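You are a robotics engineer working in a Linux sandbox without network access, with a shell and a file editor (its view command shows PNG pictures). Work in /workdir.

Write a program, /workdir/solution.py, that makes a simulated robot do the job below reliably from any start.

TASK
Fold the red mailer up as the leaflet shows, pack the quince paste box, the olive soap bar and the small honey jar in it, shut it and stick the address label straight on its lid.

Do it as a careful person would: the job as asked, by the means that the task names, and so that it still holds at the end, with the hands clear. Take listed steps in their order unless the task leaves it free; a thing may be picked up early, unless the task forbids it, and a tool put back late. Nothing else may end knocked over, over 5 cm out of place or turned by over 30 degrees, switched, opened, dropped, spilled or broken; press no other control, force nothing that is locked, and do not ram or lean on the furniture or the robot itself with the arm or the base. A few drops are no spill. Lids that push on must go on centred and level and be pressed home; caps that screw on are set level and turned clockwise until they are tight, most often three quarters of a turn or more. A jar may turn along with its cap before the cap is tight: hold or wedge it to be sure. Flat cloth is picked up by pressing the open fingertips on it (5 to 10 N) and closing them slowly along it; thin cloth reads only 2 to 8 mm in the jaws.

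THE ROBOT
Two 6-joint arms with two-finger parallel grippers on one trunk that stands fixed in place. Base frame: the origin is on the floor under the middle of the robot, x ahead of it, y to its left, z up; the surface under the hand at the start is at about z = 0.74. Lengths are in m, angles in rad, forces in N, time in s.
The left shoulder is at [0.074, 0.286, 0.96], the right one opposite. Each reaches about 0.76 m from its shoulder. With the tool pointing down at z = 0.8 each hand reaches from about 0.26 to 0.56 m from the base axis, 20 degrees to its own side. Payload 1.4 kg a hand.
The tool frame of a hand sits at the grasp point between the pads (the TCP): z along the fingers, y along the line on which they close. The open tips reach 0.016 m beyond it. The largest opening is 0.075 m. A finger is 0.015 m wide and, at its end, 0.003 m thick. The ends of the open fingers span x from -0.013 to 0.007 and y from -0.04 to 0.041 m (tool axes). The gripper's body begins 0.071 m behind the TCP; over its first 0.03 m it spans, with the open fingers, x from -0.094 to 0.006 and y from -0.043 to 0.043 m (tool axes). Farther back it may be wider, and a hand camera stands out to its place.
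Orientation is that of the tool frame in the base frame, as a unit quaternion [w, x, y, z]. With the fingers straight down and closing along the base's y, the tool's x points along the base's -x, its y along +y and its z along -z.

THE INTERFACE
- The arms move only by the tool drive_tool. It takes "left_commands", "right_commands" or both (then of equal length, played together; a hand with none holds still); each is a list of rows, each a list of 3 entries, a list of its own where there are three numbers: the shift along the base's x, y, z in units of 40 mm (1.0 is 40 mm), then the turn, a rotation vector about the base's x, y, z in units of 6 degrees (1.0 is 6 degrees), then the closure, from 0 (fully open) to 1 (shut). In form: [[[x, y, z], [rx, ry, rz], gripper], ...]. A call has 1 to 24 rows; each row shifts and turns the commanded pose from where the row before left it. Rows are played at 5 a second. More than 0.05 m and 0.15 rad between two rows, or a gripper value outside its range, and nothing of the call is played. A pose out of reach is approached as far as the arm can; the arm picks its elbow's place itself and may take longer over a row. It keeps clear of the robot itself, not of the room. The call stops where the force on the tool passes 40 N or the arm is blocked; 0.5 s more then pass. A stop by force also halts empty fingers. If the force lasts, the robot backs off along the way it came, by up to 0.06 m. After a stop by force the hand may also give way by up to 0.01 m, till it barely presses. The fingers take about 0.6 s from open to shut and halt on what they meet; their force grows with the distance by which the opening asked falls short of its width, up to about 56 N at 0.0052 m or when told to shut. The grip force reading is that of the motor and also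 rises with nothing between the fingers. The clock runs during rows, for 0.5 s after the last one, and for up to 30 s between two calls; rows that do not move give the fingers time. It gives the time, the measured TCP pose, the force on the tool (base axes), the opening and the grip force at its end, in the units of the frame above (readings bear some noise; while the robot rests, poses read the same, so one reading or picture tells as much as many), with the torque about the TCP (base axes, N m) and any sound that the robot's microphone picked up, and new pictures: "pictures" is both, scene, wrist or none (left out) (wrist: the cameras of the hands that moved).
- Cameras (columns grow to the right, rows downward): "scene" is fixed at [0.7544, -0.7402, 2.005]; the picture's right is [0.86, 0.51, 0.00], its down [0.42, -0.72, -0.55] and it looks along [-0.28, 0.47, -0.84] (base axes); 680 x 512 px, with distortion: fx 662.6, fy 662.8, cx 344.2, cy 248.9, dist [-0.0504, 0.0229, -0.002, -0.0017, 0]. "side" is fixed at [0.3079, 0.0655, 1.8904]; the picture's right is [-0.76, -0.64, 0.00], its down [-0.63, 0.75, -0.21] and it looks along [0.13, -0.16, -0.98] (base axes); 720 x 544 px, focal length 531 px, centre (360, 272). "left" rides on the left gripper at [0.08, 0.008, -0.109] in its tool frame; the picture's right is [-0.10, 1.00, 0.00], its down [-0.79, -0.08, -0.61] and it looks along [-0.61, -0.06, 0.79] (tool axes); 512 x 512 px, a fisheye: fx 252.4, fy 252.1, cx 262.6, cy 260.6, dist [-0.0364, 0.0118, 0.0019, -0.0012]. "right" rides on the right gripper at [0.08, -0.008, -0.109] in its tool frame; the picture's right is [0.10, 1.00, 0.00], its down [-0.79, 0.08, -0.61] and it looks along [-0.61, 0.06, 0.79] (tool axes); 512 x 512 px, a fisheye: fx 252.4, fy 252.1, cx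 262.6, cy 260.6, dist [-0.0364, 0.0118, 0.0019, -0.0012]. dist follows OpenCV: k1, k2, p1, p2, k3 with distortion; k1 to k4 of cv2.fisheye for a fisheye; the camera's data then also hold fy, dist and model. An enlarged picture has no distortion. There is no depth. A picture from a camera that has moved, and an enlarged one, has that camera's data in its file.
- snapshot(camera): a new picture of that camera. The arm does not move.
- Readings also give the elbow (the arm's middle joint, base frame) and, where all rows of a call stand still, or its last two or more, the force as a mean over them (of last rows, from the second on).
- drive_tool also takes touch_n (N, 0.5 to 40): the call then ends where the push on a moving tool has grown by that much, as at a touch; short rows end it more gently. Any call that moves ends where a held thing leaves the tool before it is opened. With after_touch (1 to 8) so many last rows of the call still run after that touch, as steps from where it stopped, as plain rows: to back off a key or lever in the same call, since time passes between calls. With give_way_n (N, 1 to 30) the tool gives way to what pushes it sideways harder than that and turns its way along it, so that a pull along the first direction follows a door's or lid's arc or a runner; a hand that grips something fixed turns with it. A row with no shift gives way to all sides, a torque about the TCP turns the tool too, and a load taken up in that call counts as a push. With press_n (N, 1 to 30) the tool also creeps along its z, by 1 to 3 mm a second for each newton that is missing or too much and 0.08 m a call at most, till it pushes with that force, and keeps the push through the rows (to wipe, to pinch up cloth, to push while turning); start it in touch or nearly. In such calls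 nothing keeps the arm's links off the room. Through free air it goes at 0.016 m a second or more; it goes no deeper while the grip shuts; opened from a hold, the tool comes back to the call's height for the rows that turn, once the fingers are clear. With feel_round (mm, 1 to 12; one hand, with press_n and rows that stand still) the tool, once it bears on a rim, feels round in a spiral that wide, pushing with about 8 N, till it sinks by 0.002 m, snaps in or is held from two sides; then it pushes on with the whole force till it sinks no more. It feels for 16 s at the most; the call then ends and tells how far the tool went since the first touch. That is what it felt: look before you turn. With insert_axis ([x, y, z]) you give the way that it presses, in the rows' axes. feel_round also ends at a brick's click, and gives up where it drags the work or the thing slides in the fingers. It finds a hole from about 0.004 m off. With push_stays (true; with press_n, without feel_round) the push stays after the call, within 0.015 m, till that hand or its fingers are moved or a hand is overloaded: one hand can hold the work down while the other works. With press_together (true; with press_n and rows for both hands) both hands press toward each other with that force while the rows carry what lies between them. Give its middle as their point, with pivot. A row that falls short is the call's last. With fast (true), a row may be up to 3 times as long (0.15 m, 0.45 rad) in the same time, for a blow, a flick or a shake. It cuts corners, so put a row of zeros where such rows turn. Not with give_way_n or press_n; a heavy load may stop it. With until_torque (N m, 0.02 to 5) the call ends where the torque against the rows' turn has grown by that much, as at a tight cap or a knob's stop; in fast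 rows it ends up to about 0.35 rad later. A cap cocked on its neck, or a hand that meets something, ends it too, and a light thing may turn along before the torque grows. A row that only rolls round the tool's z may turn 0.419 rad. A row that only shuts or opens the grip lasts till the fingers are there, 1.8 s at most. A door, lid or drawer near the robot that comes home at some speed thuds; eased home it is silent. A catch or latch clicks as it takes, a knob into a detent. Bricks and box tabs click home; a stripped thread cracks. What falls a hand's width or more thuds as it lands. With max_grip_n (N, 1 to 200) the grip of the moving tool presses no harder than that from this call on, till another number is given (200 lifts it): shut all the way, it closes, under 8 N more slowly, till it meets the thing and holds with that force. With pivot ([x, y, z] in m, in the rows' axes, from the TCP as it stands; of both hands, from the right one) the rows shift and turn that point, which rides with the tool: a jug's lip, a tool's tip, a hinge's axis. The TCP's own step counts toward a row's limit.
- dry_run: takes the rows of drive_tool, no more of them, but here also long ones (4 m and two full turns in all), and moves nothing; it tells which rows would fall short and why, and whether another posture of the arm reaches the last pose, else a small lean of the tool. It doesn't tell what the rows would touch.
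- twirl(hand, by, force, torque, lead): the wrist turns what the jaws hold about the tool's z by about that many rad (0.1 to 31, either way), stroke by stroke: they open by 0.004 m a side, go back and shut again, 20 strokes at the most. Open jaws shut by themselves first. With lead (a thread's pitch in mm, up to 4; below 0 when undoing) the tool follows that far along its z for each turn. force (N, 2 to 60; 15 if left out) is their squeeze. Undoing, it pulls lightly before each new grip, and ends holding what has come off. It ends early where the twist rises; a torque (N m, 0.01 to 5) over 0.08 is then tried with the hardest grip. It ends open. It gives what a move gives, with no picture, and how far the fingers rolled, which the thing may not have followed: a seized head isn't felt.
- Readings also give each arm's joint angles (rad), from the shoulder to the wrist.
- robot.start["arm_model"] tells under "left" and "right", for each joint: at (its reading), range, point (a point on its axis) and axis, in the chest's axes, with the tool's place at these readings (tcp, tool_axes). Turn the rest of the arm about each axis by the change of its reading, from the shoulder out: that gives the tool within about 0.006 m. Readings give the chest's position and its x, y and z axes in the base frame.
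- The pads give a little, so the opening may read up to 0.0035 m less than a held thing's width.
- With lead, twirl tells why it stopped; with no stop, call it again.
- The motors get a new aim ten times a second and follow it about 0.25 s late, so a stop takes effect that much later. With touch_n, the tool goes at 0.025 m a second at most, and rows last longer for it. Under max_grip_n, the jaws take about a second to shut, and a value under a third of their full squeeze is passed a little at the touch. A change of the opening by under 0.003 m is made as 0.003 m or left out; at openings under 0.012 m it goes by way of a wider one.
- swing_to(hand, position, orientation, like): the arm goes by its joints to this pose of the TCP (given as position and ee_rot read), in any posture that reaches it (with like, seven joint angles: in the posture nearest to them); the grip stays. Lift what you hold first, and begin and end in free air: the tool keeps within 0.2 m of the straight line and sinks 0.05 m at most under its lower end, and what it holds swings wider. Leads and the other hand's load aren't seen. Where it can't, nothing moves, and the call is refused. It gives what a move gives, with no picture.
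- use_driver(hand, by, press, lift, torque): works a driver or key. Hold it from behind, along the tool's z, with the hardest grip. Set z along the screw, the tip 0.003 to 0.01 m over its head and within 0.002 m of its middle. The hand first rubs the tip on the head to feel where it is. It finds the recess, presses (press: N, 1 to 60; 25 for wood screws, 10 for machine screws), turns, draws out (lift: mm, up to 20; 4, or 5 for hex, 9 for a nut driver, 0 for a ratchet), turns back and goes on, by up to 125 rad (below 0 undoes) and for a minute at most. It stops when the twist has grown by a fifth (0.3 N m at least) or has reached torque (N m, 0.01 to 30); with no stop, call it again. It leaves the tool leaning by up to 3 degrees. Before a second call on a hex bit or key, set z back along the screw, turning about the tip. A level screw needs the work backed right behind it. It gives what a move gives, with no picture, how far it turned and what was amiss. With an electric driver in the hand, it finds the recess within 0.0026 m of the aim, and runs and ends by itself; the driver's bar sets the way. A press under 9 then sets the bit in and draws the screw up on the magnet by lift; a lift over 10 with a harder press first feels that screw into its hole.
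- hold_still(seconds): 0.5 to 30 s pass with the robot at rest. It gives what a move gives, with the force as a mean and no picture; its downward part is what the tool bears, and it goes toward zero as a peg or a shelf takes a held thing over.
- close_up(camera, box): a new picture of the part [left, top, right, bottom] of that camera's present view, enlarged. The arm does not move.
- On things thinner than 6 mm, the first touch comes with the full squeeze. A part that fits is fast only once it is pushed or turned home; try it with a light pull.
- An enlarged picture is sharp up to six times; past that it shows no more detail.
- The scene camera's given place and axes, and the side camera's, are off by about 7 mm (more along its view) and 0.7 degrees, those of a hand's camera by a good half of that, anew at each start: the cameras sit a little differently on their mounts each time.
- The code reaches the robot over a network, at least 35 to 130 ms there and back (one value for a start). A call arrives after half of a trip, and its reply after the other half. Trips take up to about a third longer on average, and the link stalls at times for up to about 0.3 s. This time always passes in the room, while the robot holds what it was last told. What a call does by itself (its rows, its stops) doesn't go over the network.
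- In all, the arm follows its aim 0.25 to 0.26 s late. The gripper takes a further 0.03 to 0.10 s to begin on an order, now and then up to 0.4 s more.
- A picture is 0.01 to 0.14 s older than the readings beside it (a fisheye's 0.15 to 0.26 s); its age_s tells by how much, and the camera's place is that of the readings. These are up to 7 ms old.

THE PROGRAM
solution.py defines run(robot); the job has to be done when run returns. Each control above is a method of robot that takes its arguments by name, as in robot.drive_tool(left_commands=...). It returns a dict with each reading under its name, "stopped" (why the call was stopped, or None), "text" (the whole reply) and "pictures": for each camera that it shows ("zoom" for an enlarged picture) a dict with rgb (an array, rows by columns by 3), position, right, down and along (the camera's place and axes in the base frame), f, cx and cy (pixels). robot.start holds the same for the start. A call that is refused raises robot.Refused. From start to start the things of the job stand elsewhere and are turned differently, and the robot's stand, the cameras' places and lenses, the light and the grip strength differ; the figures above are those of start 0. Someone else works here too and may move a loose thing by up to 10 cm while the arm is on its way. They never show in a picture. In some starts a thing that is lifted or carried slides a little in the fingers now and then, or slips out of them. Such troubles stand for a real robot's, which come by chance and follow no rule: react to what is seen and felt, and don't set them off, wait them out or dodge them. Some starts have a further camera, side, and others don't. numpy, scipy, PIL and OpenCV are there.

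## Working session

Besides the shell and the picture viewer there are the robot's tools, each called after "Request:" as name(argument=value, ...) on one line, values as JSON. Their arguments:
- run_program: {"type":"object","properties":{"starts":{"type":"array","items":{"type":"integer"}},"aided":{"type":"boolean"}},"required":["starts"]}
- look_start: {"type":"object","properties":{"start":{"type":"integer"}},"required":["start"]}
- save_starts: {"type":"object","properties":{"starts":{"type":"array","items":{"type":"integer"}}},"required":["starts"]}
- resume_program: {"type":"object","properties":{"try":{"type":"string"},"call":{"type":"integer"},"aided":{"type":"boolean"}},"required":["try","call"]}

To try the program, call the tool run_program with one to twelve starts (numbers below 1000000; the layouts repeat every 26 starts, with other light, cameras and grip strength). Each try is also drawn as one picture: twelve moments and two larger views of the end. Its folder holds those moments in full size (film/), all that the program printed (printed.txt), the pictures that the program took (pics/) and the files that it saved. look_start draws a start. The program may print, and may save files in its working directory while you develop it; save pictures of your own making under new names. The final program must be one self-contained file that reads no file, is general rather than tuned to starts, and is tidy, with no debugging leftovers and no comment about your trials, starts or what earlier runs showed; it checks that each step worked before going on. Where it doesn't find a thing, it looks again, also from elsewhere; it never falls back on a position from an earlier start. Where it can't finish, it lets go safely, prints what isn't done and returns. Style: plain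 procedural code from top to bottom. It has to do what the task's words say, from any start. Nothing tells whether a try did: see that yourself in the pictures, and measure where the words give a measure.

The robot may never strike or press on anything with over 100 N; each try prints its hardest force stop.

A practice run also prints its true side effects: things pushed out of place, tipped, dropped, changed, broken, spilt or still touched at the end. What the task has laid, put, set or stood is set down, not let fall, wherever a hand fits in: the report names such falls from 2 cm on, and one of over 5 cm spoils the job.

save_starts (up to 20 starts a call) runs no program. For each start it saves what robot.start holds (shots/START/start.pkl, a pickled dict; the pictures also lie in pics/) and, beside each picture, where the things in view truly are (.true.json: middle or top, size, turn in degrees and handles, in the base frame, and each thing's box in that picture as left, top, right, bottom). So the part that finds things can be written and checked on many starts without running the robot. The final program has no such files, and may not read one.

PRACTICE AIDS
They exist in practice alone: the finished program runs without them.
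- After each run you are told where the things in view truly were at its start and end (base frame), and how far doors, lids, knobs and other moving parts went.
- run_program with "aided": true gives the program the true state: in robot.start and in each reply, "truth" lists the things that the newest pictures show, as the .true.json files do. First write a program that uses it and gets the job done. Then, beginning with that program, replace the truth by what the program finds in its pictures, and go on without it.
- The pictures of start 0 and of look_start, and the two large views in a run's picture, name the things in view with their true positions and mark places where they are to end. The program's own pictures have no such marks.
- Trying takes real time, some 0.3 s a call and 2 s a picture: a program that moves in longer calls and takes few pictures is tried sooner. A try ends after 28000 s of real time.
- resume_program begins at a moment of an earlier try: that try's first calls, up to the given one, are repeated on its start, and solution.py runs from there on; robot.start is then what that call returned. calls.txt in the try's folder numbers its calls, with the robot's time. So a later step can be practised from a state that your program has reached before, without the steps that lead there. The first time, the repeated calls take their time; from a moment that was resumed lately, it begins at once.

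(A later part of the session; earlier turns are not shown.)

Request:
run_program(starts=[5200,5201,5202,5203,5204,5205,5206,5207,5208,5209,5210,5211])

```text
start 5200: the program ran to its end; ended at 1671 s after 995 calls; force stops 0; side effects: none; picture: runs/114_start5200/film.png
truly, at the start (base frame, m): red mailer middle [0.453, -0.154, 0.741], turned 24.0 degrees; quince paste box middle [0.344, 0.191, 0.749], turned 38.0 degrees; red mailer inside top [0.452, -0.15, 0.743], turned 24.0 degrees; olive soap bar middle [0.383, 0.371, 0.749], turned -172.0 degrees; small honey jar middle [0.367, -0.42, 0.759], turned -92.0 degrees; address label middle [0.514, -0.346, 0.815], turned -90.0 degrees; red mailer left lid wing middle [0.278, -0.028, 0.741], turned to 0.0 degrees (shut 90.0, open 0.0); red mailer tuck flap middle [0.344, 0.096, 0.741], turned to -0.0 degrees (shut 90.0, open 0.0); red mailer lid middle [0.379, 0.015, 0.741], turned to -0.0 degrees (shut 90.0, open 0.0); red mailer left back ear middle [0.304, -0.119, 0.741], turned to 0.0 degrees (shut 90.0, open 0.0); red mailer left wall top middle [0.302, -0.22, 0.741], turned to 0.0 degrees (shut 90.0, open 0.0); red mailer left outer wall middle [0.334, -0.206, 0.741], turned to -0.0 degrees (shut 90.0, open 0.0); red mailer left inner wall middle [0.271, -0.233, 0.741], turned to -0.0 degrees (shut 90.0, open 0.0); red mailer back wall middle [0.416, -0.068, 0.741], turned to -0.0 degrees (shut 90.0, open 0.0); red mailer right lid wing middle [0.48, 0.061, 0.741], turned to 0.0 degrees (shut 90.0, open 0.0); red mailer left front ear middle [0.378, -0.287, 0.741], turned to -0.0 degrees (shut 90.0, open 0.0)
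truly, at the end (base frame, m): red mailer middle [0.428, 0.016, 0.741], turned -87.0 degrees; quince paste box middle [0.431, 0.059, 0.752], turned 2.0 degrees; red mailer inside top [0.432, 0.016, 0.743], turned -87.0 degrees; olive soap bar middle [0.412, -0.009, 0.752], turned 92.0 degrees; small honey jar middle [0.465, -0.021, 0.762], turned -62.0 degrees; address label middle [0.43, 0.014, 0.804], turned -87.0 degrees; red mailer left wall top middle [0.424, 0.111, 0.804], turned to 94.3 degrees (shut 90.0, open 0.0); red mailer left front ear middle [0.389, 0.109, 0.772], turned to 89.6 degrees (shut 90.0, open 0.0); red mailer left outer wall middle [0.423, 0.114, 0.773], turned to 89.6 degrees (shut 90.0, open 0.0); red mailer left lid wing middle [0.425, 0.103, 0.779], turned to 89.0 degrees (shut 90.0, open 0.0); red mailer left inner wall middle [0.424, 0.107, 0.773], turned to 85.1 degrees (shut 90.0, open 0.0); red mailer left back ear middle [0.457, 0.113, 0.771], turned to 89.6 degrees (shut 90.0, open 0.0); red mailer right wall top middle [0.433, -0.079, 0.804], turned to 94.2 degrees (shut 90.0, open 0.0); red mailer right front ear middle [0.399, -0.081, 0.772], turned to 89.5 degrees (shut 90.0, open 0.0); label feeder middle [0.555, -0.346, 0.777], turned -90.0 degrees; red mailer right outer wall middle [0.433, -0.082, 0.773], turned to 89.6 degrees (shut 90.0, open 0.0)
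truly, parts that move: red mailer left lid wing turns from 90 (shut) to 0 (open) degrees: 0 at the start, -1.3 to 130.4 on the way, 89 at the end; red mailer tuck flap turns from 90 (shut) to 0 (open) degrees: -0 at the start, -0 to 114.1 on the way, 88.1 at the end; red mailer lid turns from 90 (shut) to 0 (open) degrees: -0 at the start, -21.3 to 91.5 on the way, 91.5 at the end; red mailer left back ear turns from 90 (shut) to 0 (open) degrees: 0 at the start, -78.1 to 150.1 on the way, 89.6 at the end; red mailer left wall top turns from 90 (shut) to 0 (open) degrees: 0 at the start, -0.1 to 99.3 on the way, 94.3 at the end; red mailer left outer wall turns from 90 (shut) to 0 (open) degrees: -0 at the start, -0.1 to 90.4 on the way, 89.6 at the end; red mailer left inner wall turns from 90 (shut) to 0 (open) degrees: -0 at the start, -0 to 104.4 on the way, 85.1 at the end; red mailer back wall turns from 90 (shut) to 0 (open) degrees: -0 at the start, -0.5 to 161 on the way, 90.7 at the end
The mailer is folded, packed, shut and labelled.

start 5201: the program ran to its end; ended at 1512 s after 899 calls; force stops 0; side effects: none; picture: runs/114_start5201/film.png
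truly, at the start (base frame, m): red mailer middle [0.394, 0.096, 0.741], turned -92.0 degrees; quince paste box middle [0.406, 0.411, 0.749], turned -14.0 degrees; red mailer inside top [0.398, 0.096, 0.743], turned -92.0 degrees; olive soap bar middle [0.543, 0.502, 0.749], turned -22.0 degrees; small honey jar middle [0.51, -0.222, 0.759], turned 172.0 degrees; address label middle [0.674, -0.245, 0.815], turned -92.0 degrees; red mailer right front ear middle [0.299, -0.024, 0.741], turned to -0.0 degrees (shut 90.0, open 0.0); red mailer right wall top middle [0.39, -0.069, 0.741], turned to 0.0 degrees (shut 90.0, open 0.0); red mailer right inner wall middle [0.389, -0.103, 0.741], turned to 0.0 degrees (shut 90.0, open 0.0); red mailer right outer wall middle [0.391, -0.034, 0.741], turned to 0.0 degrees (shut 90.0, open 0.0); red mailer left inner wall middle [0.4, 0.295, 0.741], turned to 0.0 degrees (shut 90.0, open 0.0); red mailer left wall top middle [0.399, 0.261, 0.741], turned to 0.0 degrees (shut 90.0, open 0.0); red mailer left front ear middle [0.306, 0.221, 0.741], turned to -0.0 degrees (shut 90.0, open 0.0); red mailer left outer wall middle [0.398, 0.226, 0.741], turned to 0.0 degrees (shut 90.0, open 0.0); red mailer right back ear middle [0.483, -0.029, 0.741], turned to 0.0 degrees (shut 90.0, open 0.0); red mailer front wall middle [0.302, 0.098, 0.741], turned to 0.0 degrees (shut 90.0, open 0.0)
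truly, at the end (base frame, m): red mailer middle [0.421, 0.014, 0.741], turned -88.0 degrees; quince paste box middle [0.422, 0.059, 0.752], turned 1.0 degrees; olive soap bar middle [0.404, -0.012, 0.752], turned -89.0 degrees; small honey jar middle [0.455, -0.027, 0.762], turned 171.0 degrees; address label middle [0.421, 0.012, 0.804], turned -88.0 degrees; red mailer left wall top middle [0.419, 0.109, 0.804], turned to 94.2 degrees (shut 90.0, open 0.0); red mailer left front ear middle [0.385, 0.108, 0.772], turned to 89.6 degrees (shut 90.0, open 0.0); red mailer left outer wall middle [0.419, 0.113, 0.773], turned to 89.6 degrees (shut 90.0, open 0.0); red mailer left lid wing middle [0.42, 0.102, 0.779], turned to 89.0 degrees (shut 90.0, open 0.0); red mailer left inner wall middle [0.419, 0.106, 0.773], turned to 85.2 degrees (shut 90.0, open 0.0); red mailer right wall top middle [0.424, -0.081, 0.805], turned to 90.2 degrees (shut 90.0, open 0.0); red mailer left back ear middle [0.453, 0.11, 0.771], turned to 89.6 degrees (shut 90.0, open 0.0); red mailer right outer wall middle [0.424, -0.084, 0.773], turned to 89.6 degrees (shut 90.0, open 0.0); red mailer right inner wall middle [0.424, -0.077, 0.773], turned to 89.1 degrees (shut 90.0, open 0.0); red mailer right lid wing middle [0.424, -0.073, 0.779], turned to 89.0 degrees (shut 90.0, open 0.0); red mailer right back ear middle [0.458, -0.08, 0.771], turned to 89.6 degrees (shut 90.0, open 0.0)
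truly, parts that move: red mailer right front ear turns from 90 (shut) to 0 (open) degrees: -0 at the start, -74.9 to 159 on the way, 89.5 at the end; red mailer right wall top turns from 90 (shut) to 0 (open) degrees: 0 at the start, -1.3 to 99.3 on the way, 90.2 at the end; red mailer right inner wall turns from 90 (shut) to 0 (open) degrees: 0 at the start, 0 to 111.4 on the way, 89.1 at the end; red mailer right outer wall turns from 90 (shut) to 0 (open) degrees: 0 at the start, -0.1 to 90.4 on the way, 89.6 at the end; red mailer left inner wall turns from 90 (shut) to 0 (open) degrees: 0 at the start, 0 to 109.5 on the way, 85.2 at the end; red mailer left wall top turns from 90 (shut) to 0 (open) degrees: 0 at the start, -1.3 to 99.5 on the way, 94.2 at the end; red mailer left front ear turns from 90 (shut) to 0 (open) degrees: -0 at the start, -77.9 to 165.5 on the way, 89.6 at the end; red mailer left outer wall turns from 90 (shut) to 0 (open) degrees: 0 at the start, -0.1 to 90.4 on the way, 89.6 at the end
The mailer is folded, packed, shut and labelled.

start 5202: the program ran to its end; ended at 1563 s after 966 calls; force stops 0; side effects: none; picture: runs/114_start5202/film.png
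truly, at the start (base frame, m): red mailer middle [0.468, -0.072, 0.741], turned 74.0 degrees; quince paste box middle [0.353, 0.354, 0.749], turned -93.0 degrees; red mailer inside top [0.464, -0.07, 0.743], turned 74.0 degrees; olive soap bar middle [0.607, 0.265, 0.749], turned -76.0 degrees; small honey jar middle [0.28, -0.373, 0.759], turned -166.0 degrees; address label middle [0.626, -0.261, 0.815], turned -108.0 degrees; red mailer left lid wing middle [0.259, -0.125, 0.741], turned to 0.0 degrees (shut 90.0, open 0.0); red mailer left back ear middle [0.345, -0.163, 0.741], turned to 0.0 degrees (shut 90.0, open 0.0); red mailer lid middle [0.291, -0.019, 0.741], turned to -0.0 degrees (shut 90.0, open 0.0); red mailer back wall middle [0.379, -0.045, 0.741], turned to -0.0 degrees (shut 90.0, open 0.0); red mailer left outer wall middle [0.431, -0.196, 0.741], turned to 0.0 degrees (shut 90.0, open 0.0); red mailer left wall top middle [0.421, -0.23, 0.741], turned to 0.0 degrees (shut 90.0, open 0.0); red mailer left inner wall middle [0.411, -0.263, 0.741], turned to 0.0 degrees (shut 90.0, open 0.0); red mailer tuck flap middle [0.207, 0.006, 0.741], turned to -0.0 degrees (shut 90.0, open 0.0); red mailer left front ear middle [0.521, -0.215, 0.741], turned to -0.0 degrees (shut 90.0, open 0.0); red mailer right lid wing middle [0.321, 0.087, 0.741], turned to 0.0 degrees (shut 90.0, open 0.0)
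truly, at the end (base frame, m): red mailer middle [0.439, 0.016, 0.741], turned -87.0 degrees; quince paste box middle [0.436, 0.06, 0.752], turned 3.0 degrees; red mailer inside top [0.443, 0.016, 0.743], turned -87.0 degrees; olive soap bar middle [0.423, -0.01, 0.752], turned -87.0 degrees; small honey jar middle [0.474, -0.026, 0.762], turned -82.0 degrees; address label middle [0.437, 0.015, 0.804], turned -87.0 degrees; red mailer left wall top middle [0.435, 0.111, 0.804], turned to 94.3 degrees (shut 90.0, open 0.0); red mailer left front ear middle [0.401, 0.109, 0.772], turned to 89.7 degrees (shut 90.0, open 0.0); red mailer left outer wall middle [0.435, 0.114, 0.773], turned to 89.6 degrees (shut 90.0, open 0.0); red mailer left lid wing middle [0.436, 0.103, 0.779], turned to 89.0 degrees (shut 90.0, open 0.0); red mailer left inner wall middle [0.435, 0.107, 0.773], turned to 85.1 degrees (shut 90.0, open 0.0); red mailer left back ear middle [0.468, 0.113, 0.771], turned to 89.6 degrees (shut 90.0, open 0.0); red mailer right wall top middle [0.444, -0.079, 0.804], turned to 94.2 degrees (shut 90.0, open 0.0); red mailer right front ear middle [0.41, -0.081, 0.772], turned to 89.5 degrees (shut 90.0, open 0.0); red mailer right outer wall middle [0.444, -0.082, 0.773], turned to 89.6 degrees (shut 90.0, open 0.0); red mailer right inner wall middle [0.444, -0.075, 0.773], turned to 85.2 degrees (shut 90.0, open 0.0)
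truly, parts that move: red mailer left lid wing turns from 90 (shut) to 0 (open) degrees: 0 at the start, -1.6 to 128.5 on the way, 89 at the end; red mailer left back ear turns from 90 (shut) to 0 (open) degrees: 0 at the start, -78.1 to 148.5 on the way, 89.6 at the end; red mailer lid turns from 90 (shut) to 0 (open) degrees: -0 at the start, -20.6 to 91.5 on the way, 91.5 at the end; red mailer back wall turns from 90 (shut) to 0 (open) degrees: -0 at the start, -0.2 to 161 on the way, 90.7 at the end; red mailer left outer wall turns from 90 (shut) to 0 (open) degrees: 0 at the start, -0.2 to 90.4 on the way, 89.6 at the end; red mailer left wall top turns from 90 (shut) to 0 (open) degrees: 0 at the start, -1.4 to 99.3 on the way, 94.3 at the end; red mailer left inner wall turns from 90 (shut) to 0 (open) degrees: 0 at the start, 0 to 99 on the way, 85.1 at the end; red mailer tuck flap turns from 90 (shut) to 0 (open) degrees: -0 at the start, -0 to 117.2 on the way, 88.1 at the end
The mailer is folded, packed, shut and labelled.

start 5203: the program ran to its end; ended at 1533 s after 929 calls; force stops 0; side effects: none; picture: runs/114_start5203/film.png
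truly, at the start (base frame, m): red mailer middle [0.332, 0.036, 0.741], turned -80.0 degrees; quince paste box middle [0.263, 0.446, 0.749], turned 131.0 degrees; red mailer inside top [0.336, 0.036, 0.743], turned -80.0 degrees; olive soap bar middle [0.359, 0.36, 0.749], turned -65.0 degrees; small honey jar middle [0.247, -0.275, 0.759], turned -104.0 degrees; address label middle [0.333, -0.383, 0.815], turned -110.0 degrees; red mailer left outer wall middle [0.31, 0.164, 0.741], turned to 0.0 degrees (shut 90.0, open 0.0); red mailer left wall top middle [0.305, 0.198, 0.741], turned to 0.0 degrees (shut 90.0, open 0.0); red mailer left front ear middle [0.221, 0.141, 0.741], turned to -0.0 degrees (shut 90.0, open 0.0); red mailer left inner wall middle [0.299, 0.232, 0.741], turned to 0.0 degrees (shut 90.0, open 0.0); red mailer left back ear middle [0.402, 0.172, 0.741], turned to 0.0 degrees (shut 90.0, open 0.0); red mailer right wall top middle [0.359, -0.127, 0.741], turned to 0.0 degrees (shut 90.0, open 0.0); red mailer right outer wall middle [0.353, -0.092, 0.741], turned to 0.0 degrees (shut 90.0, open 0.0); red mailer right front ear middle [0.262, -0.1, 0.741], turned to -0.0 degrees (shut 90.0, open 0.0); red mailer right inner wall middle [0.365, -0.161, 0.741], turned to 0.0 degrees (shut 90.0, open 0.0); red mailer front wall middle [0.24, 0.02, 0.741], turned to 0.0 degrees (shut 90.0, open 0.0)
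truly, at the end (base frame, m): red mailer middle [0.441, 0.022, 0.741], turned -90.0 degrees; quince paste box middle [0.445, 0.065, 0.752], turned 7.0 degrees; red mailer inside top [0.445, 0.022, 0.743], turned -90.0 degrees; olive soap bar middle [0.423, -0.004, 0.752], turned 90.0 degrees; small honey jar middle [0.47, -0.015, 0.762], turned -172.0 degrees; address label middle [0.442, 0.023, 0.804], turned -91.0 degrees; label feeder middle [0.372, -0.396, 0.777], turned -110.0 degrees; red mailer left wall top middle [0.441, 0.118, 0.804], turned to 94.2 degrees (shut 90.0, open 0.0); red mailer left front ear middle [0.407, 0.118, 0.772], turned to 89.6 degrees (shut 90.0, open 0.0); red mailer left outer wall middle [0.441, 0.121, 0.773], turned to 89.6 degrees (shut 90.0, open 0.0); red mailer left lid wing middle [0.442, 0.11, 0.779], turned to 89.0 degrees (shut 90.0, open 0.0); red mailer left inner wall middle [0.441, 0.114, 0.773], turned to 85.1 degrees (shut 90.0, open 0.0); red mailer right wall top middle [0.441, -0.073, 0.804], turned to 91.5 degrees (shut 90.0, open 0.0); red mailer right front ear middle [0.406, -0.073, 0.772], turned to 89.5 degrees (shut 90.0, open 0.0); red mailer right outer wall middle [0.441, -0.076, 0.773], turned to 89.6 degrees (shut 90.0, open 0.0); red mailer right inner wall middle [0.441, -0.069, 0.773], turned to 87.9 degrees (shut 90.0, open 0.0)
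truly, parts that move: red mailer left outer wall turns from 90 (shut) to 0 (open) degrees: 0 at the start, 0 to 90.4 on the way, 89.6 at the end; red mailer left wall top turns from 90 (shut) to 0 (open) degrees: 0 at the start, -0.6 to 99.4 on the way, 94.2 at the end; red mailer left front ear turns from 90 (shut) to 0 (open) degrees: -0 at the start, -76.4 to 165.3 on the way, 89.6 at the end; red mailer left inner wall turns from 90 (shut) to 0 (open) degrees: 0 at the start, 0 to 108.5 on the way, 85.1 at the end; red mailer left back ear turns from 90 (shut) to 0 (open) degrees: 0 at the start, -77.8 to 148.8 on the way, 89.6 at the end; red mailer right wall top turns from 90 (shut) to 0 (open) degrees: 0 at the start, -1.5 to 99.2 on the way, 91.5 at the end; red mailer right outer wall turns from 90 (shut) to 0 (open) degrees: 0 at the start, -0.1 to 90.4 on the way, 89.6 at the end; red mailer right front ear turns from 90 (shut) to 0 (open) degrees: -0 at the start, -76.4 to 162.4 on the way, 89.5 at the end
The mailer is folded, packed, shut and labelled.

start 5204: the program ran to its end; ended at 1438 s after 873 calls; force stops 1, the hardest at 40 N; side effects: none; picture: runs/114_start5204/film.png
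truly, at the start (base frame, m): red mailer middle [0.485, -0.035, 0.741], turned -39.0 degrees; quince paste box middle [0.537, 0.337, 0.749], turned 136.0 degrees; red mailer inside top [0.487, -0.031, 0.743], turned -39.0 degrees; olive soap bar middle [0.407, 0.228, 0.749], turned -79.0 degrees; small honey jar middle [0.456, -0.478, 0.759], turned -63.0 degrees; address label middle [0.647, -0.505, 0.815], turned -54.0 degrees; red mailer left inner wall middle [0.331, 0.092, 0.741], turned to 0.0 degrees (shut 90.0, open 0.0); red mailer left wall top middle [0.357, 0.07, 0.741], turned to 0.0 degrees (shut 90.0, open 0.0); red mailer left front ear middle [0.332, -0.028, 0.741], turned to -0.0 degrees (shut 90.0, open 0.0); red mailer left outer wall middle [0.384, 0.048, 0.741], turned to 0.0 degrees (shut 90.0, open 0.0); red mailer left back ear middle [0.448, 0.114, 0.741], turned to 0.0 degrees (shut 90.0, open 0.0); red mailer front wall middle [0.426, -0.106, 0.741], turned to 0.0 degrees (shut 90.0, open 0.0); red mailer right front ear middle [0.521, -0.183, 0.741], turned to -0.0 degrees (shut 90.0, open 0.0); red mailer back wall middle [0.544, 0.037, 0.741], turned to -0.0 degrees (shut 90.0, open 0.0); red mailer left lid wing middle [0.517, 0.179, 0.741], turned to 0.0 degrees (shut 90.0, open 0.0); red mailer right outer wall middle [0.585, -0.117, 0.741], turned to 0.0 degrees (shut 90.0, open 0.0)
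truly, at the end (base frame, m): red mailer middle [0.436, 0.021, 0.741], turned -51.0 degrees; quince paste box middle [0.411, 0.057, 0.752], turned -141.0 degrees; red mailer inside top [0.439, 0.024, 0.743], turned -51.0 degrees; olive soap bar middle [0.437, -0.009, 0.752], turned -51.0 degrees; small honey jar middle [0.492, 0.012, 0.762], turned 0.0 degrees; address label middle [0.433, 0.019, 0.804], turned -50.0 degrees; red mailer left wall top middle [0.377, 0.096, 0.804], turned to 94.6 degrees (shut 90.0, open 0.0); red mailer left back ear middle [0.403, 0.117, 0.771], turned to 89.6 degrees (shut 90.0, open 0.0); red mailer left outer wall middle [0.375, 0.098, 0.773], turned to 89.6 degrees (shut 90.0, open 0.0); red mailer left lid wing middle [0.382, 0.09, 0.779], turned to 89.0 degrees (shut 90.0, open 0.0); red mailer left inner wall middle [0.379, 0.093, 0.773], turned to 84.7 degrees (shut 90.0, open 0.0); red mailer left front ear middle [0.35, 0.074, 0.772], turned to 89.6 degrees (shut 90.0, open 0.0); red mailer right front ear middle [0.469, -0.074, 0.772], turned to 89.5 degrees (shut 90.0, open 0.0); red mailer right wall top middle [0.496, -0.053, 0.804], turned to 94.0 degrees (shut 90.0, open 0.0); red mailer front wall middle [0.388, -0.017, 0.773], turned to 89.4 degrees (shut 90.0, open 0.0); red mailer lid middle [0.437, 0.022, 0.802], turned to 91.4 degrees (shut 90.0, open 0.0)
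truly, parts that move: red mailer left inner wall turns from 90 (shut) to 0 (open) degrees: 0 at the start, -0.4 to 99.4 on the way, 84.7 at the end; red mailer left wall top turns from 90 (shut) to 0 (open) degrees: 0 at the start, -0.6 to 99.1 on the way, 94.6 at the end; red mailer left front ear turns from 90 (shut) to 0 (open) degrees: -0 at the start, -76.1 to 166.7 on the way, 89.6 at the end; red mailer left outer wall turns from 90 (shut) to 0 (open) degrees: 0 at the start, -0.5 to 90.4 on the way, 89.6 at the end; red mailer left back ear turns from 90 (shut) to 0 (open) degrees: 0 at the start, -77.6 to 148 on the way, 89.6 at the end; red mailer front wall turns from 90 (shut) to 0 (open) degrees: 0 at the start, 0 to 160.4 on the way, 89.4 at the end; red mailer right front ear turns from 90 (shut) to 0 (open) degrees: -0 at the start, -70 to 161.6 on the way, 89.5 at the end; red mailer back wall turns from 90 (shut) to 0 (open) degrees: -0 at the start, -0.1 to 160.9 on the way, 90.8 at the end
The mailer is folded, packed, shut and labelled.

start 5205: the program ran to its end; ended at 1514 s after 931 calls; force stops 0; side effects: none; picture: runs/114_start5205/film.png
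truly, at the start (base frame, m): red mailer middle [0.432, -0.016, 0.741], turned -96.0 degrees; quince paste box middle [0.474, 0.32, 0.749], turned -131.0 degrees; red mailer inside top [0.436, -0.016, 0.743], turned -96.0 degrees; olive soap bar middle [0.338, 0.244, 0.749], turned 144.0 degrees; small honey jar middle [0.331, -0.386, 0.759], turned 123.0 degrees; address label middle [0.41, -0.524, 0.815], turned -121.0 degrees; red mailer front wall middle [0.34, -0.007, 0.741], turned to 0.0 degrees (shut 90.0, open 0.0); red mailer left front ear middle [0.354, 0.115, 0.741], turned to -0.0 degrees (shut 90.0, open 0.0); red mailer left outer wall middle [0.446, 0.113, 0.741], turned to 0.0 degrees (shut 90.0, open 0.0); red mailer right front ear middle [0.329, -0.128, 0.741], turned to -0.0 degrees (shut 90.0, open 0.0); red mailer left wall top middle [0.449, 0.148, 0.741], turned to 0.0 degrees (shut 90.0, open 0.0); red mailer left inner wall middle [0.453, 0.182, 0.741], turned to 0.0 degrees (shut 90.0, open 0.0); label feeder middle [0.445, -0.545, 0.777], turned -121.0 degrees; red mailer right outer wall middle [0.419, -0.145, 0.741], turned to 0.0 degrees (shut 90.0, open 0.0); red mailer back wall middle [0.525, -0.025, 0.741], turned to -0.0 degrees (shut 90.0, open 0.0); red mailer left back ear middle [0.536, 0.096, 0.741], turned to 0.0 degrees (shut 90.0, open 0.0)
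truly, at the end (base frame, m): red mailer middle [0.438, 0.017, 0.741], turned -89.0 degrees; quince paste box middle [0.438, 0.061, 0.752], turned -179.0 degrees; red mailer inside top [0.442, 0.017, 0.743], turned -89.0 degrees; olive soap bar middle [0.419, -0.011, 0.752], turned 91.0 degrees; small honey jar middle [0.471, -0.025, 0.762], turned 172.0 degrees; address label middle [0.443, 0.012, 0.805], turned -89.0 degrees; red mailer left wall top middle [0.436, 0.112, 0.804], turned to 94.2 degrees (shut 90.0, open 0.0); red mailer left front ear middle [0.402, 0.111, 0.772], turned to 89.7 degrees (shut 90.0, open 0.0); red mailer left outer wall middle [0.436, 0.115, 0.773], turned to 89.6 degrees (shut 90.0, open 0.0); red mailer left lid wing middle [0.437, 0.104, 0.779], turned to 89.0 degrees (shut 90.0, open 0.0); red mailer left inner wall middle [0.436, 0.108, 0.773], turned to 85.2 degrees (shut 90.0, open 0.0); red mailer right wall top middle [0.44, -0.079, 0.804], turned to 93.5 degrees (shut 90.0, open 0.0); red mailer left back ear middle [0.47, 0.112, 0.771], turned to 89.6 degrees (shut 90.0, open 0.0); red mailer right front ear middle [0.405, -0.079, 0.772], turned to 89.5 degrees (shut 90.0, open 0.0); red mailer right outer wall middle [0.44, -0.082, 0.773], turned to 89.6 degrees (shut 90.0, open 0.0); red mailer right inner wall middle [0.44, -0.075, 0.773], turned to 85.9 degrees (shut 90.0, open 0.0)
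truly, parts that move: red mailer front wall turns from 90 (shut) to 0 (open) degrees: 0 at the start, 0 to 160.9 on the way, 89.4 at the end; red mailer left front ear turns from 90 (shut) to 0 (open) degrees: -0 at the start, -77.9 to 168 on the way, 89.7 at the end; red mailer left outer wall turns from 90 (shut) to 0 (open) degrees: 0 at the start, 0 to 90.5 on the way, 89.6 at the end; red mailer right front ear turns from 90 (shut) to 0 (open) degrees: -0 at the start, -77.9 to 162.5 on the way, 89.5 at the end; red mailer left wall top turns from 90 (shut) to 0 (open) degrees: 0 at the start, -0.6 to 99.5 on the way, 94.2 at the end; red mailer left inner wall turns from 90 (shut) to 0 (open) degrees: 0 at the start, 0 to 109.9 on the way, 85.2 at the end; red mailer right outer wall turns from 90 (shut) to 0 (open) degrees: 0 at the start, -0.1 to 90.4 on the way, 89.6 at the end; red mailer back wall turns from 90 (shut) to 0 (open) degrees: -0 at the start, -0.1 to 161 on the way, 90.7 at the end
The mailer is folded, packed, shut and labelled.

start 5206: the program ran to its end; ended at 756 s after 486 calls; force stops 2, the hardest at 40 N; side effects: none; picture: runs/114_start5206/film.png
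truly, at the start (base frame, m): red mailer middle [0.38, -0.051, 0.741], turned -84.0 degrees; quince paste box middle [0.555, 0.309, 0.749], turned 170.0 degrees; red mailer inside top [0.384, -0.051, 0.743], turned -84.0 degrees; olive soap bar middle [0.338, 0.341, 0.749], turned 68.0 degrees; small honey jar middle [0.404, -0.472, 0.759], turned -104.0 degrees; address label middle [0.532, -0.446, 0.815], turned -114.0 degrees; red mailer right front ear middle [0.301, -0.182, 0.741], turned to -0.0 degrees (shut 90.0, open 0.0); red mailer right wall top middle [0.397, -0.215, 0.741], turned to 0.0 degrees (shut 90.0, open 0.0); red mailer right outer wall middle [0.393, -0.18, 0.741], turned to 0.0 degrees (shut 90.0, open 0.0); red mailer right inner wall middle [0.4, -0.249, 0.741], turned to 0.0 degrees (shut 90.0, open 0.0); red mailer front wall middle [0.288, -0.06, 0.741], turned to 0.0 degrees (shut 90.0, open 0.0); red mailer right back ear middle [0.484, -0.163, 0.741], turned to 0.0 degrees (shut 90.0, open 0.0); red mailer back wall middle [0.473, -0.041, 0.741], turned to -0.0 degrees (shut 90.0, open 0.0); red mailer right lid wing middle [0.576, -0.142, 0.741], turned to 0.0 degrees (shut 90.0, open 0.0); red mailer left front ear middle [0.276, 0.062, 0.741], turned to -0.0 degrees (shut 90.0, open 0.0); red mailer left outer wall middle [0.367, 0.078, 0.741], turned to 0.0 degrees (shut 90.0, open 0.0)
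truly, at the end (base frame, m): red mailer middle [0.387, -0.004, 0.741], turned -5.0 degrees; quince paste box middle [0.583, 0.375, 0.749], turned 180.0 degrees; red mailer inside top [0.388, 0.0, 0.743], turned -5.0 degrees; olive soap bar middle [0.335, 0.397, 0.749], turned 0.0 degrees; small honey jar middle [0.404, -0.472, 0.759], turned -104.0 degrees; address label middle [0.532, -0.446, 0.815], turned -114.0 degrees; red mailer left lid wing middle [0.283, 0.063, 0.865], turned to 0.0 degrees (shut 90.0, open 0.0); red mailer tuck flap middle [0.392, 0.047, 0.951], turned to 14.5 degrees (shut 90.0, open 0.0); red mailer lid middle [0.393, 0.053, 0.864], turned to -6.2 degrees (shut 90.0, open 0.0); red mailer left back ear middle [0.28, 0.084, 0.773], turned to -42.1 degrees (shut 90.0, open 0.0); red mailer front wall middle [0.378, -0.094, 0.752], turned to 19.2 degrees (shut 90.0, open 0.0); red mailer left front ear middle [0.257, -0.082, 0.751], turned to -0.0 degrees (shut 90.0, open 0.0); red mailer back wall middle [0.393, 0.055, 0.773], turned to 95.2 degrees (shut 90.0, open 0.0); red mailer right lid wing middle [0.502, 0.042, 0.865], turned to 0.0 degrees (shut 90.0, open 0.0); red mailer right front ear middle [0.5, -0.105, 0.751], turned to 0.0 degrees (shut 90.0, open 0.0); label feeder middle [0.569, -0.462, 0.777], turned -114.0 degrees
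truly, parts that move: red mailer right front ear turns from 90 (shut) to 0 (open) degrees: -0 at the start, -0 to -0 on the way, 0 at the end; red mailer right wall top turns from 90 (shut) to 0 (open) degrees: 0 at the start, 0 to 0 on the way, -0 at the end; red mailer right outer wall turns from 90 (shut) to 0 (open) degrees: 0 at the start, 0 to 0 on the way, 0 at the end; red mailer right inner wall turns from 90 (shut) to 0 (open) degrees: 0 at the start, 0 to 0 on the way, 0 at the end; red mailer front wall turns from 90 (shut) to 0 (open) degrees: 0 at the start, 0 to 47.1 on the way, 19.2 at the end; red mailer right back ear turns from 90 (shut) to 0 (open) degrees: 0 at the start, -75.6 to 0.1 on the way, -42.1 at the end; red mailer back wall turns from 90 (shut) to 0 (open) degrees: -0 at the start, -0 to 160.2 on the way, 95.2 at the end; red mailer right lid wing turns from 90 (shut) to 0 (open) degrees: 0 at the start, 0 to 0 on the way, 0 at the end
Stopped, as the front wall does not stand. Not done: the front and back walls, the ears, the side walls, packing, shutting the lid, the label.

start 5207: the program ran to its end; ended at 1579 s after 960 calls; force stops 0; side effects: none; picture: runs/114_start5207/film.png
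truly, at the start (base frame, m): red mailer middle [0.542, -0.159, 0.741], turned 87.0 degrees; quince paste box middle [0.308, 0.205, 0.749], turned -162.0 degrees; red mailer inside top [0.538, -0.158, 0.743], turned 87.0 degrees; olive soap bar middle [0.444, 0.292, 0.749], turned -176.0 degrees; small honey jar middle [0.346, -0.325, 0.759], turned -85.0 degrees; address label middle [0.515, -0.49, 0.815], turned -86.0 degrees; red mailer right lid wing middle [0.364, -0.037, 0.741], turned to 0.0 degrees (shut 90.0, open 0.0); red mailer tuck flap middle [0.271, -0.142, 0.741], turned to -0.0 degrees (shut 90.0, open 0.0); red mailer left lid wing middle [0.351, -0.258, 0.741], turned to 0.0 degrees (shut 90.0, open 0.0); red mailer right back ear middle [0.458, -0.031, 0.741], turned to 0.0 degrees (shut 90.0, open 0.0); red mailer lid middle [0.358, -0.148, 0.741], turned to -0.0 degrees (shut 90.0, open 0.0); red mailer left back ear middle [0.444, -0.275, 0.741], turned to 0.0 degrees (shut 90.0, open 0.0); red mailer back wall middle [0.449, -0.153, 0.741], turned to -0.0 degrees (shut 90.0, open 0.0); red mailer right inner wall middle [0.554, 0.04, 0.741], turned to 0.0 degrees (shut 90.0, open 0.0); red mailer right wall top middle [0.552, 0.006, 0.741], turned to 0.0 degrees (shut 90.0, open 0.0); red mailer right outer wall middle [0.55, -0.029, 0.741], turned to 0.0 degrees (shut 90.0, open 0.0)
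truly, at the end (base frame, m): red mailer middle [0.427, 0.011, 0.741], turned -57.0 degrees; quince paste box middle [0.403, 0.048, 0.752], turned -146.0 degrees; olive soap bar middle [0.424, -0.021, 0.752], turned 123.0 degrees; small honey jar middle [0.476, -0.007, 0.762], turned -75.0 degrees; address label middle [0.426, 0.008, 0.804], turned -56.0 degrees; red mailer left wall top middle [0.375, 0.091, 0.804], turned to 94.1 degrees (shut 90.0, open 0.0); red mailer left back ear middle [0.403, 0.109, 0.771], turned to 89.6 degrees (shut 90.0, open 0.0); red mailer left outer wall middle [0.373, 0.093, 0.773], turned to 89.6 degrees (shut 90.0, open 0.0); red mailer left lid wing middle [0.379, 0.085, 0.779], turned to 89.0 degrees (shut 90.0, open 0.0); red mailer left inner wall middle [0.377, 0.087, 0.773], turned to 85.3 degrees (shut 90.0, open 0.0); red mailer left front ear middle [0.346, 0.072, 0.772], turned to 89.7 degrees (shut 90.0, open 0.0); red mailer right front ear middle [0.45, -0.087, 0.772], turned to 89.6 degrees (shut 90.0, open 0.0); red mailer right wall top middle [0.479, -0.068, 0.804], turned to 92.8 degrees (shut 90.0, open 0.0); red mailer right outer wall middle [0.481, -0.071, 0.773], turned to 89.6 degrees (shut 90.0, open 0.0); red mailer right lid wing middle [0.476, -0.061, 0.779], turned to 89.0 degrees (shut 90.0, open 0.0); red mailer right inner wall middle [0.477, -0.065, 0.773], turned to 86.6 degrees (shut 90.0, open 0.0)
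truly, parts that move: red mailer right lid wing turns from 90 (shut) to 0 (open) degrees: 0 at the start, 0 to 130.1 on the way, 89 at the end; red mailer tuck flap turns from 90 (shut) to 0 (open) degrees: -0 at the start, -0 to 113.5 on the way, 88.1 at the end; red mailer left lid wing turns from 90 (shut) to 0 (open) degrees: 0 at the start, -1.2 to 130.3 on the way, 89 at the end; red mailer right back ear turns from 90 (shut) to 0 (open) degrees: 0 at the start, -78.9 to 150 on the way, 89.6 at the end; red mailer lid turns from 90 (shut) to 0 (open) degrees: -0 at the start, -20.7 to 91.5 on the way, 91.5 at the end; red mailer left back ear turns from 90 (shut) to 0 (open) degrees: 0 at the start, -78.9 to 148.8 on the way, 89.6 at the end; red mailer back wall turns from 90 (shut) to 0 (open) degrees: -0 at the start, -0.1 to 161.5 on the way, 90.7 at the end; red mailer right inner wall turns from 90 (shut) to 0 (open) degrees: 0 at the start, 0 to 111.3 on the way, 86.6 at the end
The mailer is folded, packed, shut and labelled.

start 5208: the program ran to its end; ended at 1597 s after 978 calls; force stops 0; side effects: none; picture: runs/114_start5208/film.png
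truly, at the start (base frame, m): red mailer middle [0.508, -0.128, 0.741], turned 87.0 degrees; quince paste box middle [0.355, 0.26, 0.749], turned 117.0 degrees; red mailer inside top [0.504, -0.128, 0.743], turned 87.0 degrees; olive soap bar middle [0.458, 0.299, 0.749], turned 117.0 degrees; small honey jar middle [0.291, -0.481, 0.759], turned 89.0 degrees; address label middle [0.378, -0.458, 0.815], turned -102.0 degrees; red mailer right lid wing middle [0.328, -0.009, 0.741], turned to 0.0 degrees (shut 90.0, open 0.0); red mailer left lid wing middle [0.317, -0.23, 0.741], turned to 0.0 degrees (shut 90.0, open 0.0); red mailer lid middle [0.323, -0.119, 0.741], turned to -0.0 degrees (shut 90.0, open 0.0); red mailer tuck flap middle [0.236, -0.115, 0.741], turned to -0.0 degrees (shut 90.0, open 0.0); red mailer right back ear middle [0.422, -0.001, 0.741], turned to 0.0 degrees (shut 90.0, open 0.0); red mailer left back ear middle [0.41, -0.246, 0.741], turned to 0.0 degrees (shut 90.0, open 0.0); red mailer back wall middle [0.415, -0.124, 0.741], turned to -0.0 degrees (shut 90.0, open 0.0); red mailer right wall top middle [0.516, 0.037, 0.741], turned to 0.0 degrees (shut 90.0, open 0.0); red mailer right inner wall middle [0.517, 0.071, 0.741], turned to 0.0 degrees (shut 90.0, open 0.0); red mailer right outer wall middle [0.514, 0.002, 0.741], turned to 0.0 degrees (shut 90.0, open 0.0)
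truly, at the end (base frame, m): red mailer middle [0.446, 0.02, 0.741], turned -56.0 degrees; quince paste box middle [0.421, 0.055, 0.752], turned -145.0 degrees; red mailer inside top [0.449, 0.022, 0.743], turned -56.0 degrees; olive soap bar middle [0.443, -0.01, 0.752], turned 124.0 degrees; small honey jar middle [0.491, 0.001, 0.762], turned -74.0 degrees; address label middle [0.442, 0.016, 0.804], turned -55.0 degrees; label feeder middle [0.418, -0.466, 0.777], turned -102.0 degrees; red mailer left wall top middle [0.393, 0.099, 0.804], turned to 93.6 degrees (shut 90.0, open 0.0); red mailer left back ear middle [0.42, 0.117, 0.771], turned to 89.6 degrees (shut 90.0, open 0.0); red mailer left outer wall middle [0.391, 0.101, 0.773], turned to 89.6 degrees (shut 90.0, open 0.0); red mailer left lid wing middle [0.398, 0.092, 0.779], turned to 89.0 degrees (shut 90.0, open 0.0); red mailer left inner wall middle [0.395, 0.095, 0.773], turned to 85.8 degrees (shut 90.0, open 0.0); red mailer left front ear middle [0.364, 0.079, 0.772], turned to 89.6 degrees (shut 90.0, open 0.0); red mailer right front ear middle [0.471, -0.078, 0.772], turned to 89.5 degrees (shut 90.0, open 0.0); red mailer right wall top middle [0.5, -0.059, 0.804], turned to 92.0 degrees (shut 90.0, open 0.0); red mailer lid middle [0.447, 0.02, 0.802], turned to 91.4 degrees (shut 90.0, open 0.0)
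truly, parts that move: red mailer right lid wing turns from 90 (shut) to 0 (open) degrees: 0 at the start, 0 to 130.2 on the way, 89 at the end; red mailer left lid wing turns from 90 (shut) to 0 (open) degrees: 0 at the start, -1.5 to 129.7 on the way, 89 at the end; red mailer lid turns from 90 (shut) to 0 (open) degrees: -0 at the start, -19 to 91.4 on the way, 91.4 at the end; red mailer tuck flap turns from 90 (shut) to 0 (open) degrees: -0 at the start, -0 to 119.6 on the way, 88.2 at the end; red mailer right back ear turns from 90 (shut) to 0 (open) degrees: 0 at the start, -77 to 152.2 on the way, 89.6 at the end; red mailer left back ear turns from 90 (shut) to 0 (open) degrees: 0 at the start, -77 to 149.2 on the way, 89.6 at the end; red mailer back wall turns from 90 (shut) to 0 (open) degrees: -0 at the start, -0 to 160.7 on the way, 90.8 at the end; red mailer right wall top turns from 90 (shut) to 0 (open) degrees: 0 at the start, 0 to 99.5 on the way, 92 at the end
The mailer is folded, packed, shut and labelled.

start 5209: the program ran to its end; ended at 1529 s after 945 calls; force stops 0; side effects: none; picture: runs/114_start5209/film.png
truly, at the start (base frame, m): red mailer middle [0.554, -0.001, 0.741], turned 65.0 degrees; quince paste box middle [0.501, 0.35, 0.749], turned 169.0 degrees; red mailer inside top [0.55, 0.0, 0.743], turned 65.0 degrees; olive soap bar middle [0.68, 0.29, 0.749], turned 136.0 degrees; small honey jar middle [0.423, -0.263, 0.759], turned 22.0 degrees; address label middle [0.667, -0.373, 0.815], turned -55.0 degrees; red mailer tuck flap middle [0.308, 0.116, 0.741], turned to -0.0 degrees (shut 90.0, open 0.0); red mailer lid middle [0.387, 0.078, 0.741], turned to -0.0 degrees (shut 90.0,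 open 0.0); red mailer left lid wing middle [0.339, -0.021, 0.741], turned to 0.0 degrees (shut 90.0, open 0.0); red mailer right lid wing middle [0.434, 0.178, 0.741], turned to 0.0 degrees (shut 90.0, open 0.0); red mailer back wall middle [0.469, 0.039, 0.741], turned to -0.0 degrees (shut 90.0, open 0.0); red mailer left back ear middle [0.418, -0.072, 0.741], turned to 0.0 degrees (shut 90.0, open 0.0); red mailer right back ear middle [0.523, 0.149, 0.741], turned to 0.0 degrees (shut 90.0, open 0.0); red mailer left outer wall middle [0.498, -0.119, 0.741], turned to 0.0 degrees (shut 90.0, open 0.0); red mailer right outer wall middle [0.609, 0.116, 0.741], turned to 0.0 degrees (shut 90.0, open 0.0); red mailer left wall top middle [0.483, -0.15, 0.741], turned to 0.0 degrees (shut 90.0, open 0.0)
truly, at the end (base frame, m): red mailer middle [0.435, 0.015, 0.741], turned -57.0 degrees; quince paste box middle [0.415, 0.056, 0.752], turned -148.0 degrees; red mailer inside top [0.438, 0.017, 0.743], turned -57.0 degrees; olive soap bar middle [0.43, -0.015, 0.752], turned 122.0 degrees; small honey jar middle [0.481, -0.006, 0.762], turned 41.0 degrees; address label middle [0.435, 0.012, 0.804], turned -55.0 degrees; red mailer left wall top middle [0.384, 0.095, 0.804], turned to 94.2 degrees (shut 90.0, open 0.0); red mailer left back ear middle [0.412, 0.113, 0.771], turned to 89.6 degrees (shut 90.0, open 0.0); red mailer left outer wall middle [0.382, 0.098, 0.773], turned to 89.6 degrees (shut 90.0, open 0.0); red mailer left lid wing middle [0.388, 0.089, 0.779], turned to 89.0 degrees (shut 90.0, open 0.0); red mailer left inner wall middle [0.386, 0.092, 0.773], turned to 85.1 degrees (shut 90.0, open 0.0); red mailer left front ear middle [0.355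, 0.077, 0.772], turned to 89.6 degrees (shut 90.0, open 0.0); red mailer right front ear middle [0.457, -0.084, 0.772], turned to 89.5 degrees (shut 90.0, open 0.0); red mailer right wall top middle [0.486, -0.065, 0.804], turned to 91.5 degrees (shut 90.0, open 0.0); red mailer right outer wall middle [0.488, -0.068, 0.773], turned to 89.6 degrees (shut 90.0, open 0.0); red mailer right lid wing middle [0.483, -0.058, 0.779], turned to 89.0 degrees (shut 90.0, open 0.0)
truly, parts that move: red mailer tuck flap turns from 90 (shut) to 0 (open) degrees: -0 at the start, -0 to 119 on the way, 88.2 at the end; red mailer lid turns from 90 (shut) to 0 (open) degrees: -0 at the start, -20.7 to 91.4 on the way, 91.4 at the end; red mailer left lid wing turns from 90 (shut) to 0 (open) degrees: 0 at the start, -0.4 to 130.8 on the way, 89 at the end; red mailer right lid wing turns from 90 (shut) to 0 (open) degrees: 0 at the start, -0.5 to 130.4 on the way, 89 at the end; red mailer back wall turns from 90 (shut) to 0 (open) degrees: -0 at the start, -0 to 161.2 on the way, 90.8 at the end; red mailer left back ear turns from 90 (shut) to 0 (open) degrees: 0 at the start, -78.8 to 149.2 on the way, 89.6 at the end; red mailer right back ear turns from 90 (shut) to 0 (open) degrees: 0 at the start, -78.8 to 156.1 on the way, 89.6 at the end; red mailer left outer wall turns from 90 (shut) to 0 (open) degrees: 0 at the start, -0.3 to 90.4 on the way, 89.6 at the end
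The mailer is folded, packed, shut and labelled.

start 5210: the program ran to its end; ended at 1623 s after 941 calls; force stops 1, the hardest at 40 N; side effects: none; picture: runs/114_start5210/film.png
truly, at the start (base frame, m): red mailer middle [0.536, -0.037, 0.741], turned 135.0 degrees; quince paste box middle [0.523, 0.334, 0.749], turned 30.0 degrees; red mailer inside top [0.534, -0.04, 0.743], turned 135.0 degrees; olive soap bar middle [0.349, 0.268, 0.749], turned 70.0 degrees; small honey jar middle [0.338, -0.325, 0.759], turned -6.0 degrees; address label middle [0.462, -0.442, 0.815], turned -67.0 degrees; red mailer right lid wing middle [0.327, -0.09, 0.741], turned to 0.0 degrees (shut 90.0, open 0.0); red mailer right inner wall middle [0.396, 0.103, 0.741], turned to 0.0 degrees (shut 90.0, open 0.0); red mailer tuck flap middle [0.344, -0.23, 0.741], turned to -0.0 degrees (shut 90.0, open 0.0); red mailer right back ear middle [0.385, -0.016, 0.741], turned to 0.0 degrees (shut 90.0, open 0.0); red mailer lid middle [0.406, -0.168, 0.741], turned to -0.0 degrees (shut 90.0, open 0.0); red mailer right wall top middle [0.42, 0.079, 0.741], turned to 0.0 degrees (shut 90.0, open 0.0); red mailer right outer wall middle [0.445, 0.055, 0.741], turned to 0.0 degrees (shut 90.0, open 0.0); red mailer back wall middle [0.471, -0.103, 0.741], turned to -0.0 degrees (shut 90.0, open 0.0); red mailer left lid wing middle [0.483, -0.247, 0.741], turned to 0.0 degrees (shut 90.0, open 0.0); red mailer right front ear middle [0.515, 0.114, 0.741], turned to -0.0 degrees (shut 90.0, open 0.0)
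truly, at the end (base frame, m): red mailer middle [0.428, 0.012, 0.741], turned -56.0 degrees; quince paste box middle [0.406, 0.049, 0.752], turned 35.0 degrees; red mailer inside top [0.431, 0.014, 0.743], turned -56.0 degrees; olive soap bar middle [0.427, -0.02, 0.752], turned 125.0 degrees; small honey jar middle [0.481, -0.004, 0.762], turned 3.0 degrees; address label middle [0.425, 0.01, 0.804], turned -54.0 degrees; red mailer left wall top middle [0.374, 0.091, 0.804], turned to 94.1 degrees (shut 90.0, open 0.0); red mailer left back ear middle [0.402, 0.11, 0.771], turned to 89.6 degrees (shut 90.0, open 0.0); red mailer left outer wall middle [0.373, 0.094, 0.773], turned to 89.6 degrees (shut 90.0, open 0.0); red mailer left lid wing middle [0.379, 0.085, 0.779], turned to 89.0 degrees (shut 90.0, open 0.0); red mailer left inner wall middle [0.377, 0.088, 0.773], turned to 85.3 degrees (shut 90.0, open 0.0); label feeder middle [0.499, -0.426, 0.777], turned -67.0 degrees; red mailer left front ear middle [0.346, 0.072, 0.772], turned to 89.7 degrees (shut 90.0, open 0.0); red mailer right front ear middle [0.452, -0.086, 0.772], turned to 89.6 degrees (shut 90.0, open 0.0); red mailer right wall top middle [0.481, -0.067, 0.805], turned to 90.3 degrees (shut 90.0, open 0.0); red mailer right outer wall middle [0.483, -0.07, 0.773], turned to 89.6 degrees (shut 90.0, open 0.0)
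truly, parts that move: red mailer right lid wing turns from 90 (shut) to 0 (open) degrees: 0 at the start, -0.1 to 131.8 on the way, 89 at the end; red mailer right inner wall turns from 90 (shut) to 0 (open) degrees: 0 at the start, 0 to 109.7 on the way, 89 at the end; red mailer tuck flap turns from 90 (shut) to 0 (open) degrees: -0 at the start, -0 to 108.9 on the way, 88.1 at the end; red mailer right back ear turns from 90 (shut) to 0 (open) degrees: 0 at the start, -77.4 to 154.1 on the way, 89.6 at the end; red mailer lid turns from 90 (shut) to 0 (open) degrees: -0 at the start, -19.3 to 91.5 on the way, 91.5 at the end; red mailer right wall top turns from 90 (shut) to 0 (open) degrees: 0 at the start, -0.3 to 99.4 on the way, 90.3 at the end; red mailer right outer wall turns from 90 (shut) to 0 (open) degrees: 0 at the start, -0.4 to 90.4 on the way, 89.6 at the end; red mailer back wall turns from 90 (shut) to 0 (open) degrees: -0 at the start, -1 to 160.8 on the way, 90.7 at the end
The mailer is folded, packed, shut and labelled.

start 5211: the program ran to its end; ended at 1758 s after 1117 calls; force stops 2, the hardest at 40 N; side effects: none; picture: runs/114_start5211/film.png
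truly, at the start (base frame, m): red mailer middle [0.368, -0.014, 0.741], turned 132.0 degrees; quince paste box middle [0.593, 0.25, 0.749], turned -162.0 degrees; red mailer inside top [0.365, -0.017, 0.743], turned 132.0 degrees; olive soap bar middle [0.313, 0.327, 0.749], turned 32.0 degrees; small honey jar middle [0.545, -0.261, 0.759], turned -147.0 degrees; address label middle [0.344, -0.366, 0.815], turned -111.0 degrees; red mailer left back ear middle [0.382, -0.167, 0.741], turned to 0.0 degrees (shut 90.0, open 0.0); red mailer left lid wing middle [0.304, -0.22, 0.741], turned to 0.0 degrees (shut 90.0, open 0.0); red mailer back wall middle [0.299, -0.077, 0.741], turned to -0.0 degrees (shut 90.0, open 0.0); red mailer left outer wall middle [0.455, -0.111, 0.741], turned to 0.0 degrees (shut 90.0, open 0.0); red mailer left wall top middle [0.478, -0.137, 0.741], turned to 0.0 degrees (shut 90.0, open 0.0); red mailer lid middle [0.231, -0.138, 0.741], turned to -0.0 degrees (shut 90.0, open 0.0); red mailer left inner wall middle [0.501, -0.162, 0.741], turned to 0.0 degrees (shut 90.0, open 0.0); red mailer right wall top middle [0.258, 0.108, 0.741], turned to 0.0 degrees (shut 90.0, open 0.0); red mailer right outer wall middle [0.281, 0.082, 0.741], turned to 0.0 degrees (shut 90.0, open 0.0); red mailer right inner wall middle [0.235, 0.134, 0.741], turned to 0.0 degrees (shut 90.0, open 0.0)
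truly, at the end (base frame, m): red mailer middle [0.435, 0.017, 0.741], turned -88.0 degrees; quince paste box middle [0.436, 0.062, 0.752], turned -177.0 degrees; red mailer inside top [0.439, 0.017, 0.743], turned -88.0 degrees; olive soap bar middle [0.416, -0.011, 0.752], turned -92.0 degrees; address label middle [0.429, 0.015, 0.804], turned -87.0 degrees; label feeder middle [0.382, -0.381, 0.777], turned -111.0 degrees; red mailer left wall top middle [0.431, 0.112, 0.804], turned to 93.7 degrees (shut 90.0, open 0.0); red mailer left front ear middle [0.397, 0.111, 0.772], turned to 89.6 degrees (shut 90.0, open 0.0); red mailer left outer wall middle [0.431, 0.115, 0.773], turned to 89.6 degrees (shut 90.0, open 0.0); red mailer left lid wing middle [0.432, 0.104, 0.779], turned to 89.0 degrees (shut 90.0, open 0.0); red mailer left inner wall middle [0.432, 0.108, 0.773], turned to 85.6 degrees (shut 90.0, open 0.0); red mailer left back ear middle [0.465, 0.113, 0.771], turned to 89.6 degrees (shut 90.0, open 0.0); red mailer right wall top middle [0.438, -0.078, 0.805], turned to 89.0 degrees (shut 90.0, open 0.0); red mailer right front ear middle [0.404, -0.079, 0.772], turned to 89.5 degrees (shut 90.0, open 0.0); red mailer right outer wall middle [0.438, -0.082, 0.773], turned to 89.6 degrees (shut 90.0, open 0.0); red mailer right inner wall middle [0.438, -0.074, 0.774], turned to 90.3 degrees (shut 90.0, open 0.0)
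truly, parts that move: red mailer left back ear turns from 90 (shut) to 0 (open) degrees: 0 at the start, -78.9 to 150.5 on the way, 89.6 at the end; red mailer left lid wing turns from 90 (shut) to 0 (open) degrees: 0 at the start, -1 to 131.4 on the way, 89 at the end; red mailer back wall turns from 90 (shut) to 0 (open) degrees: -0 at the start, -0.2 to 161.2 on the way, 90.7 at the end; red mailer left outer wall turns from 90 (shut) to 0 (open) degrees: 0 at the start, -0.1 to 90.4 on the way, 89.6 at the end; red mailer left wall top turns from 90 (shut) to 0 (open) degrees: 0 at the start, 0 to 99.5 on the way, 93.7 at the end; red mailer lid turns from 90 (shut) to 0 (open) degrees: -0 at the start, -20.3 to 91.5 on the way, 91.5 at the end; red mailer left inner wall turns from 90 (shut) to 0 (open) degrees: 0 at the start, 0 to 109.9 on the way, 85.6 at the end; red mailer right wall top turns from 90 (shut) to 0 (open) degrees: 0 at the start, -0.5 to 99.5 on the way, 89 at the end
The mailer is folded, packed, shut and labelled.
```

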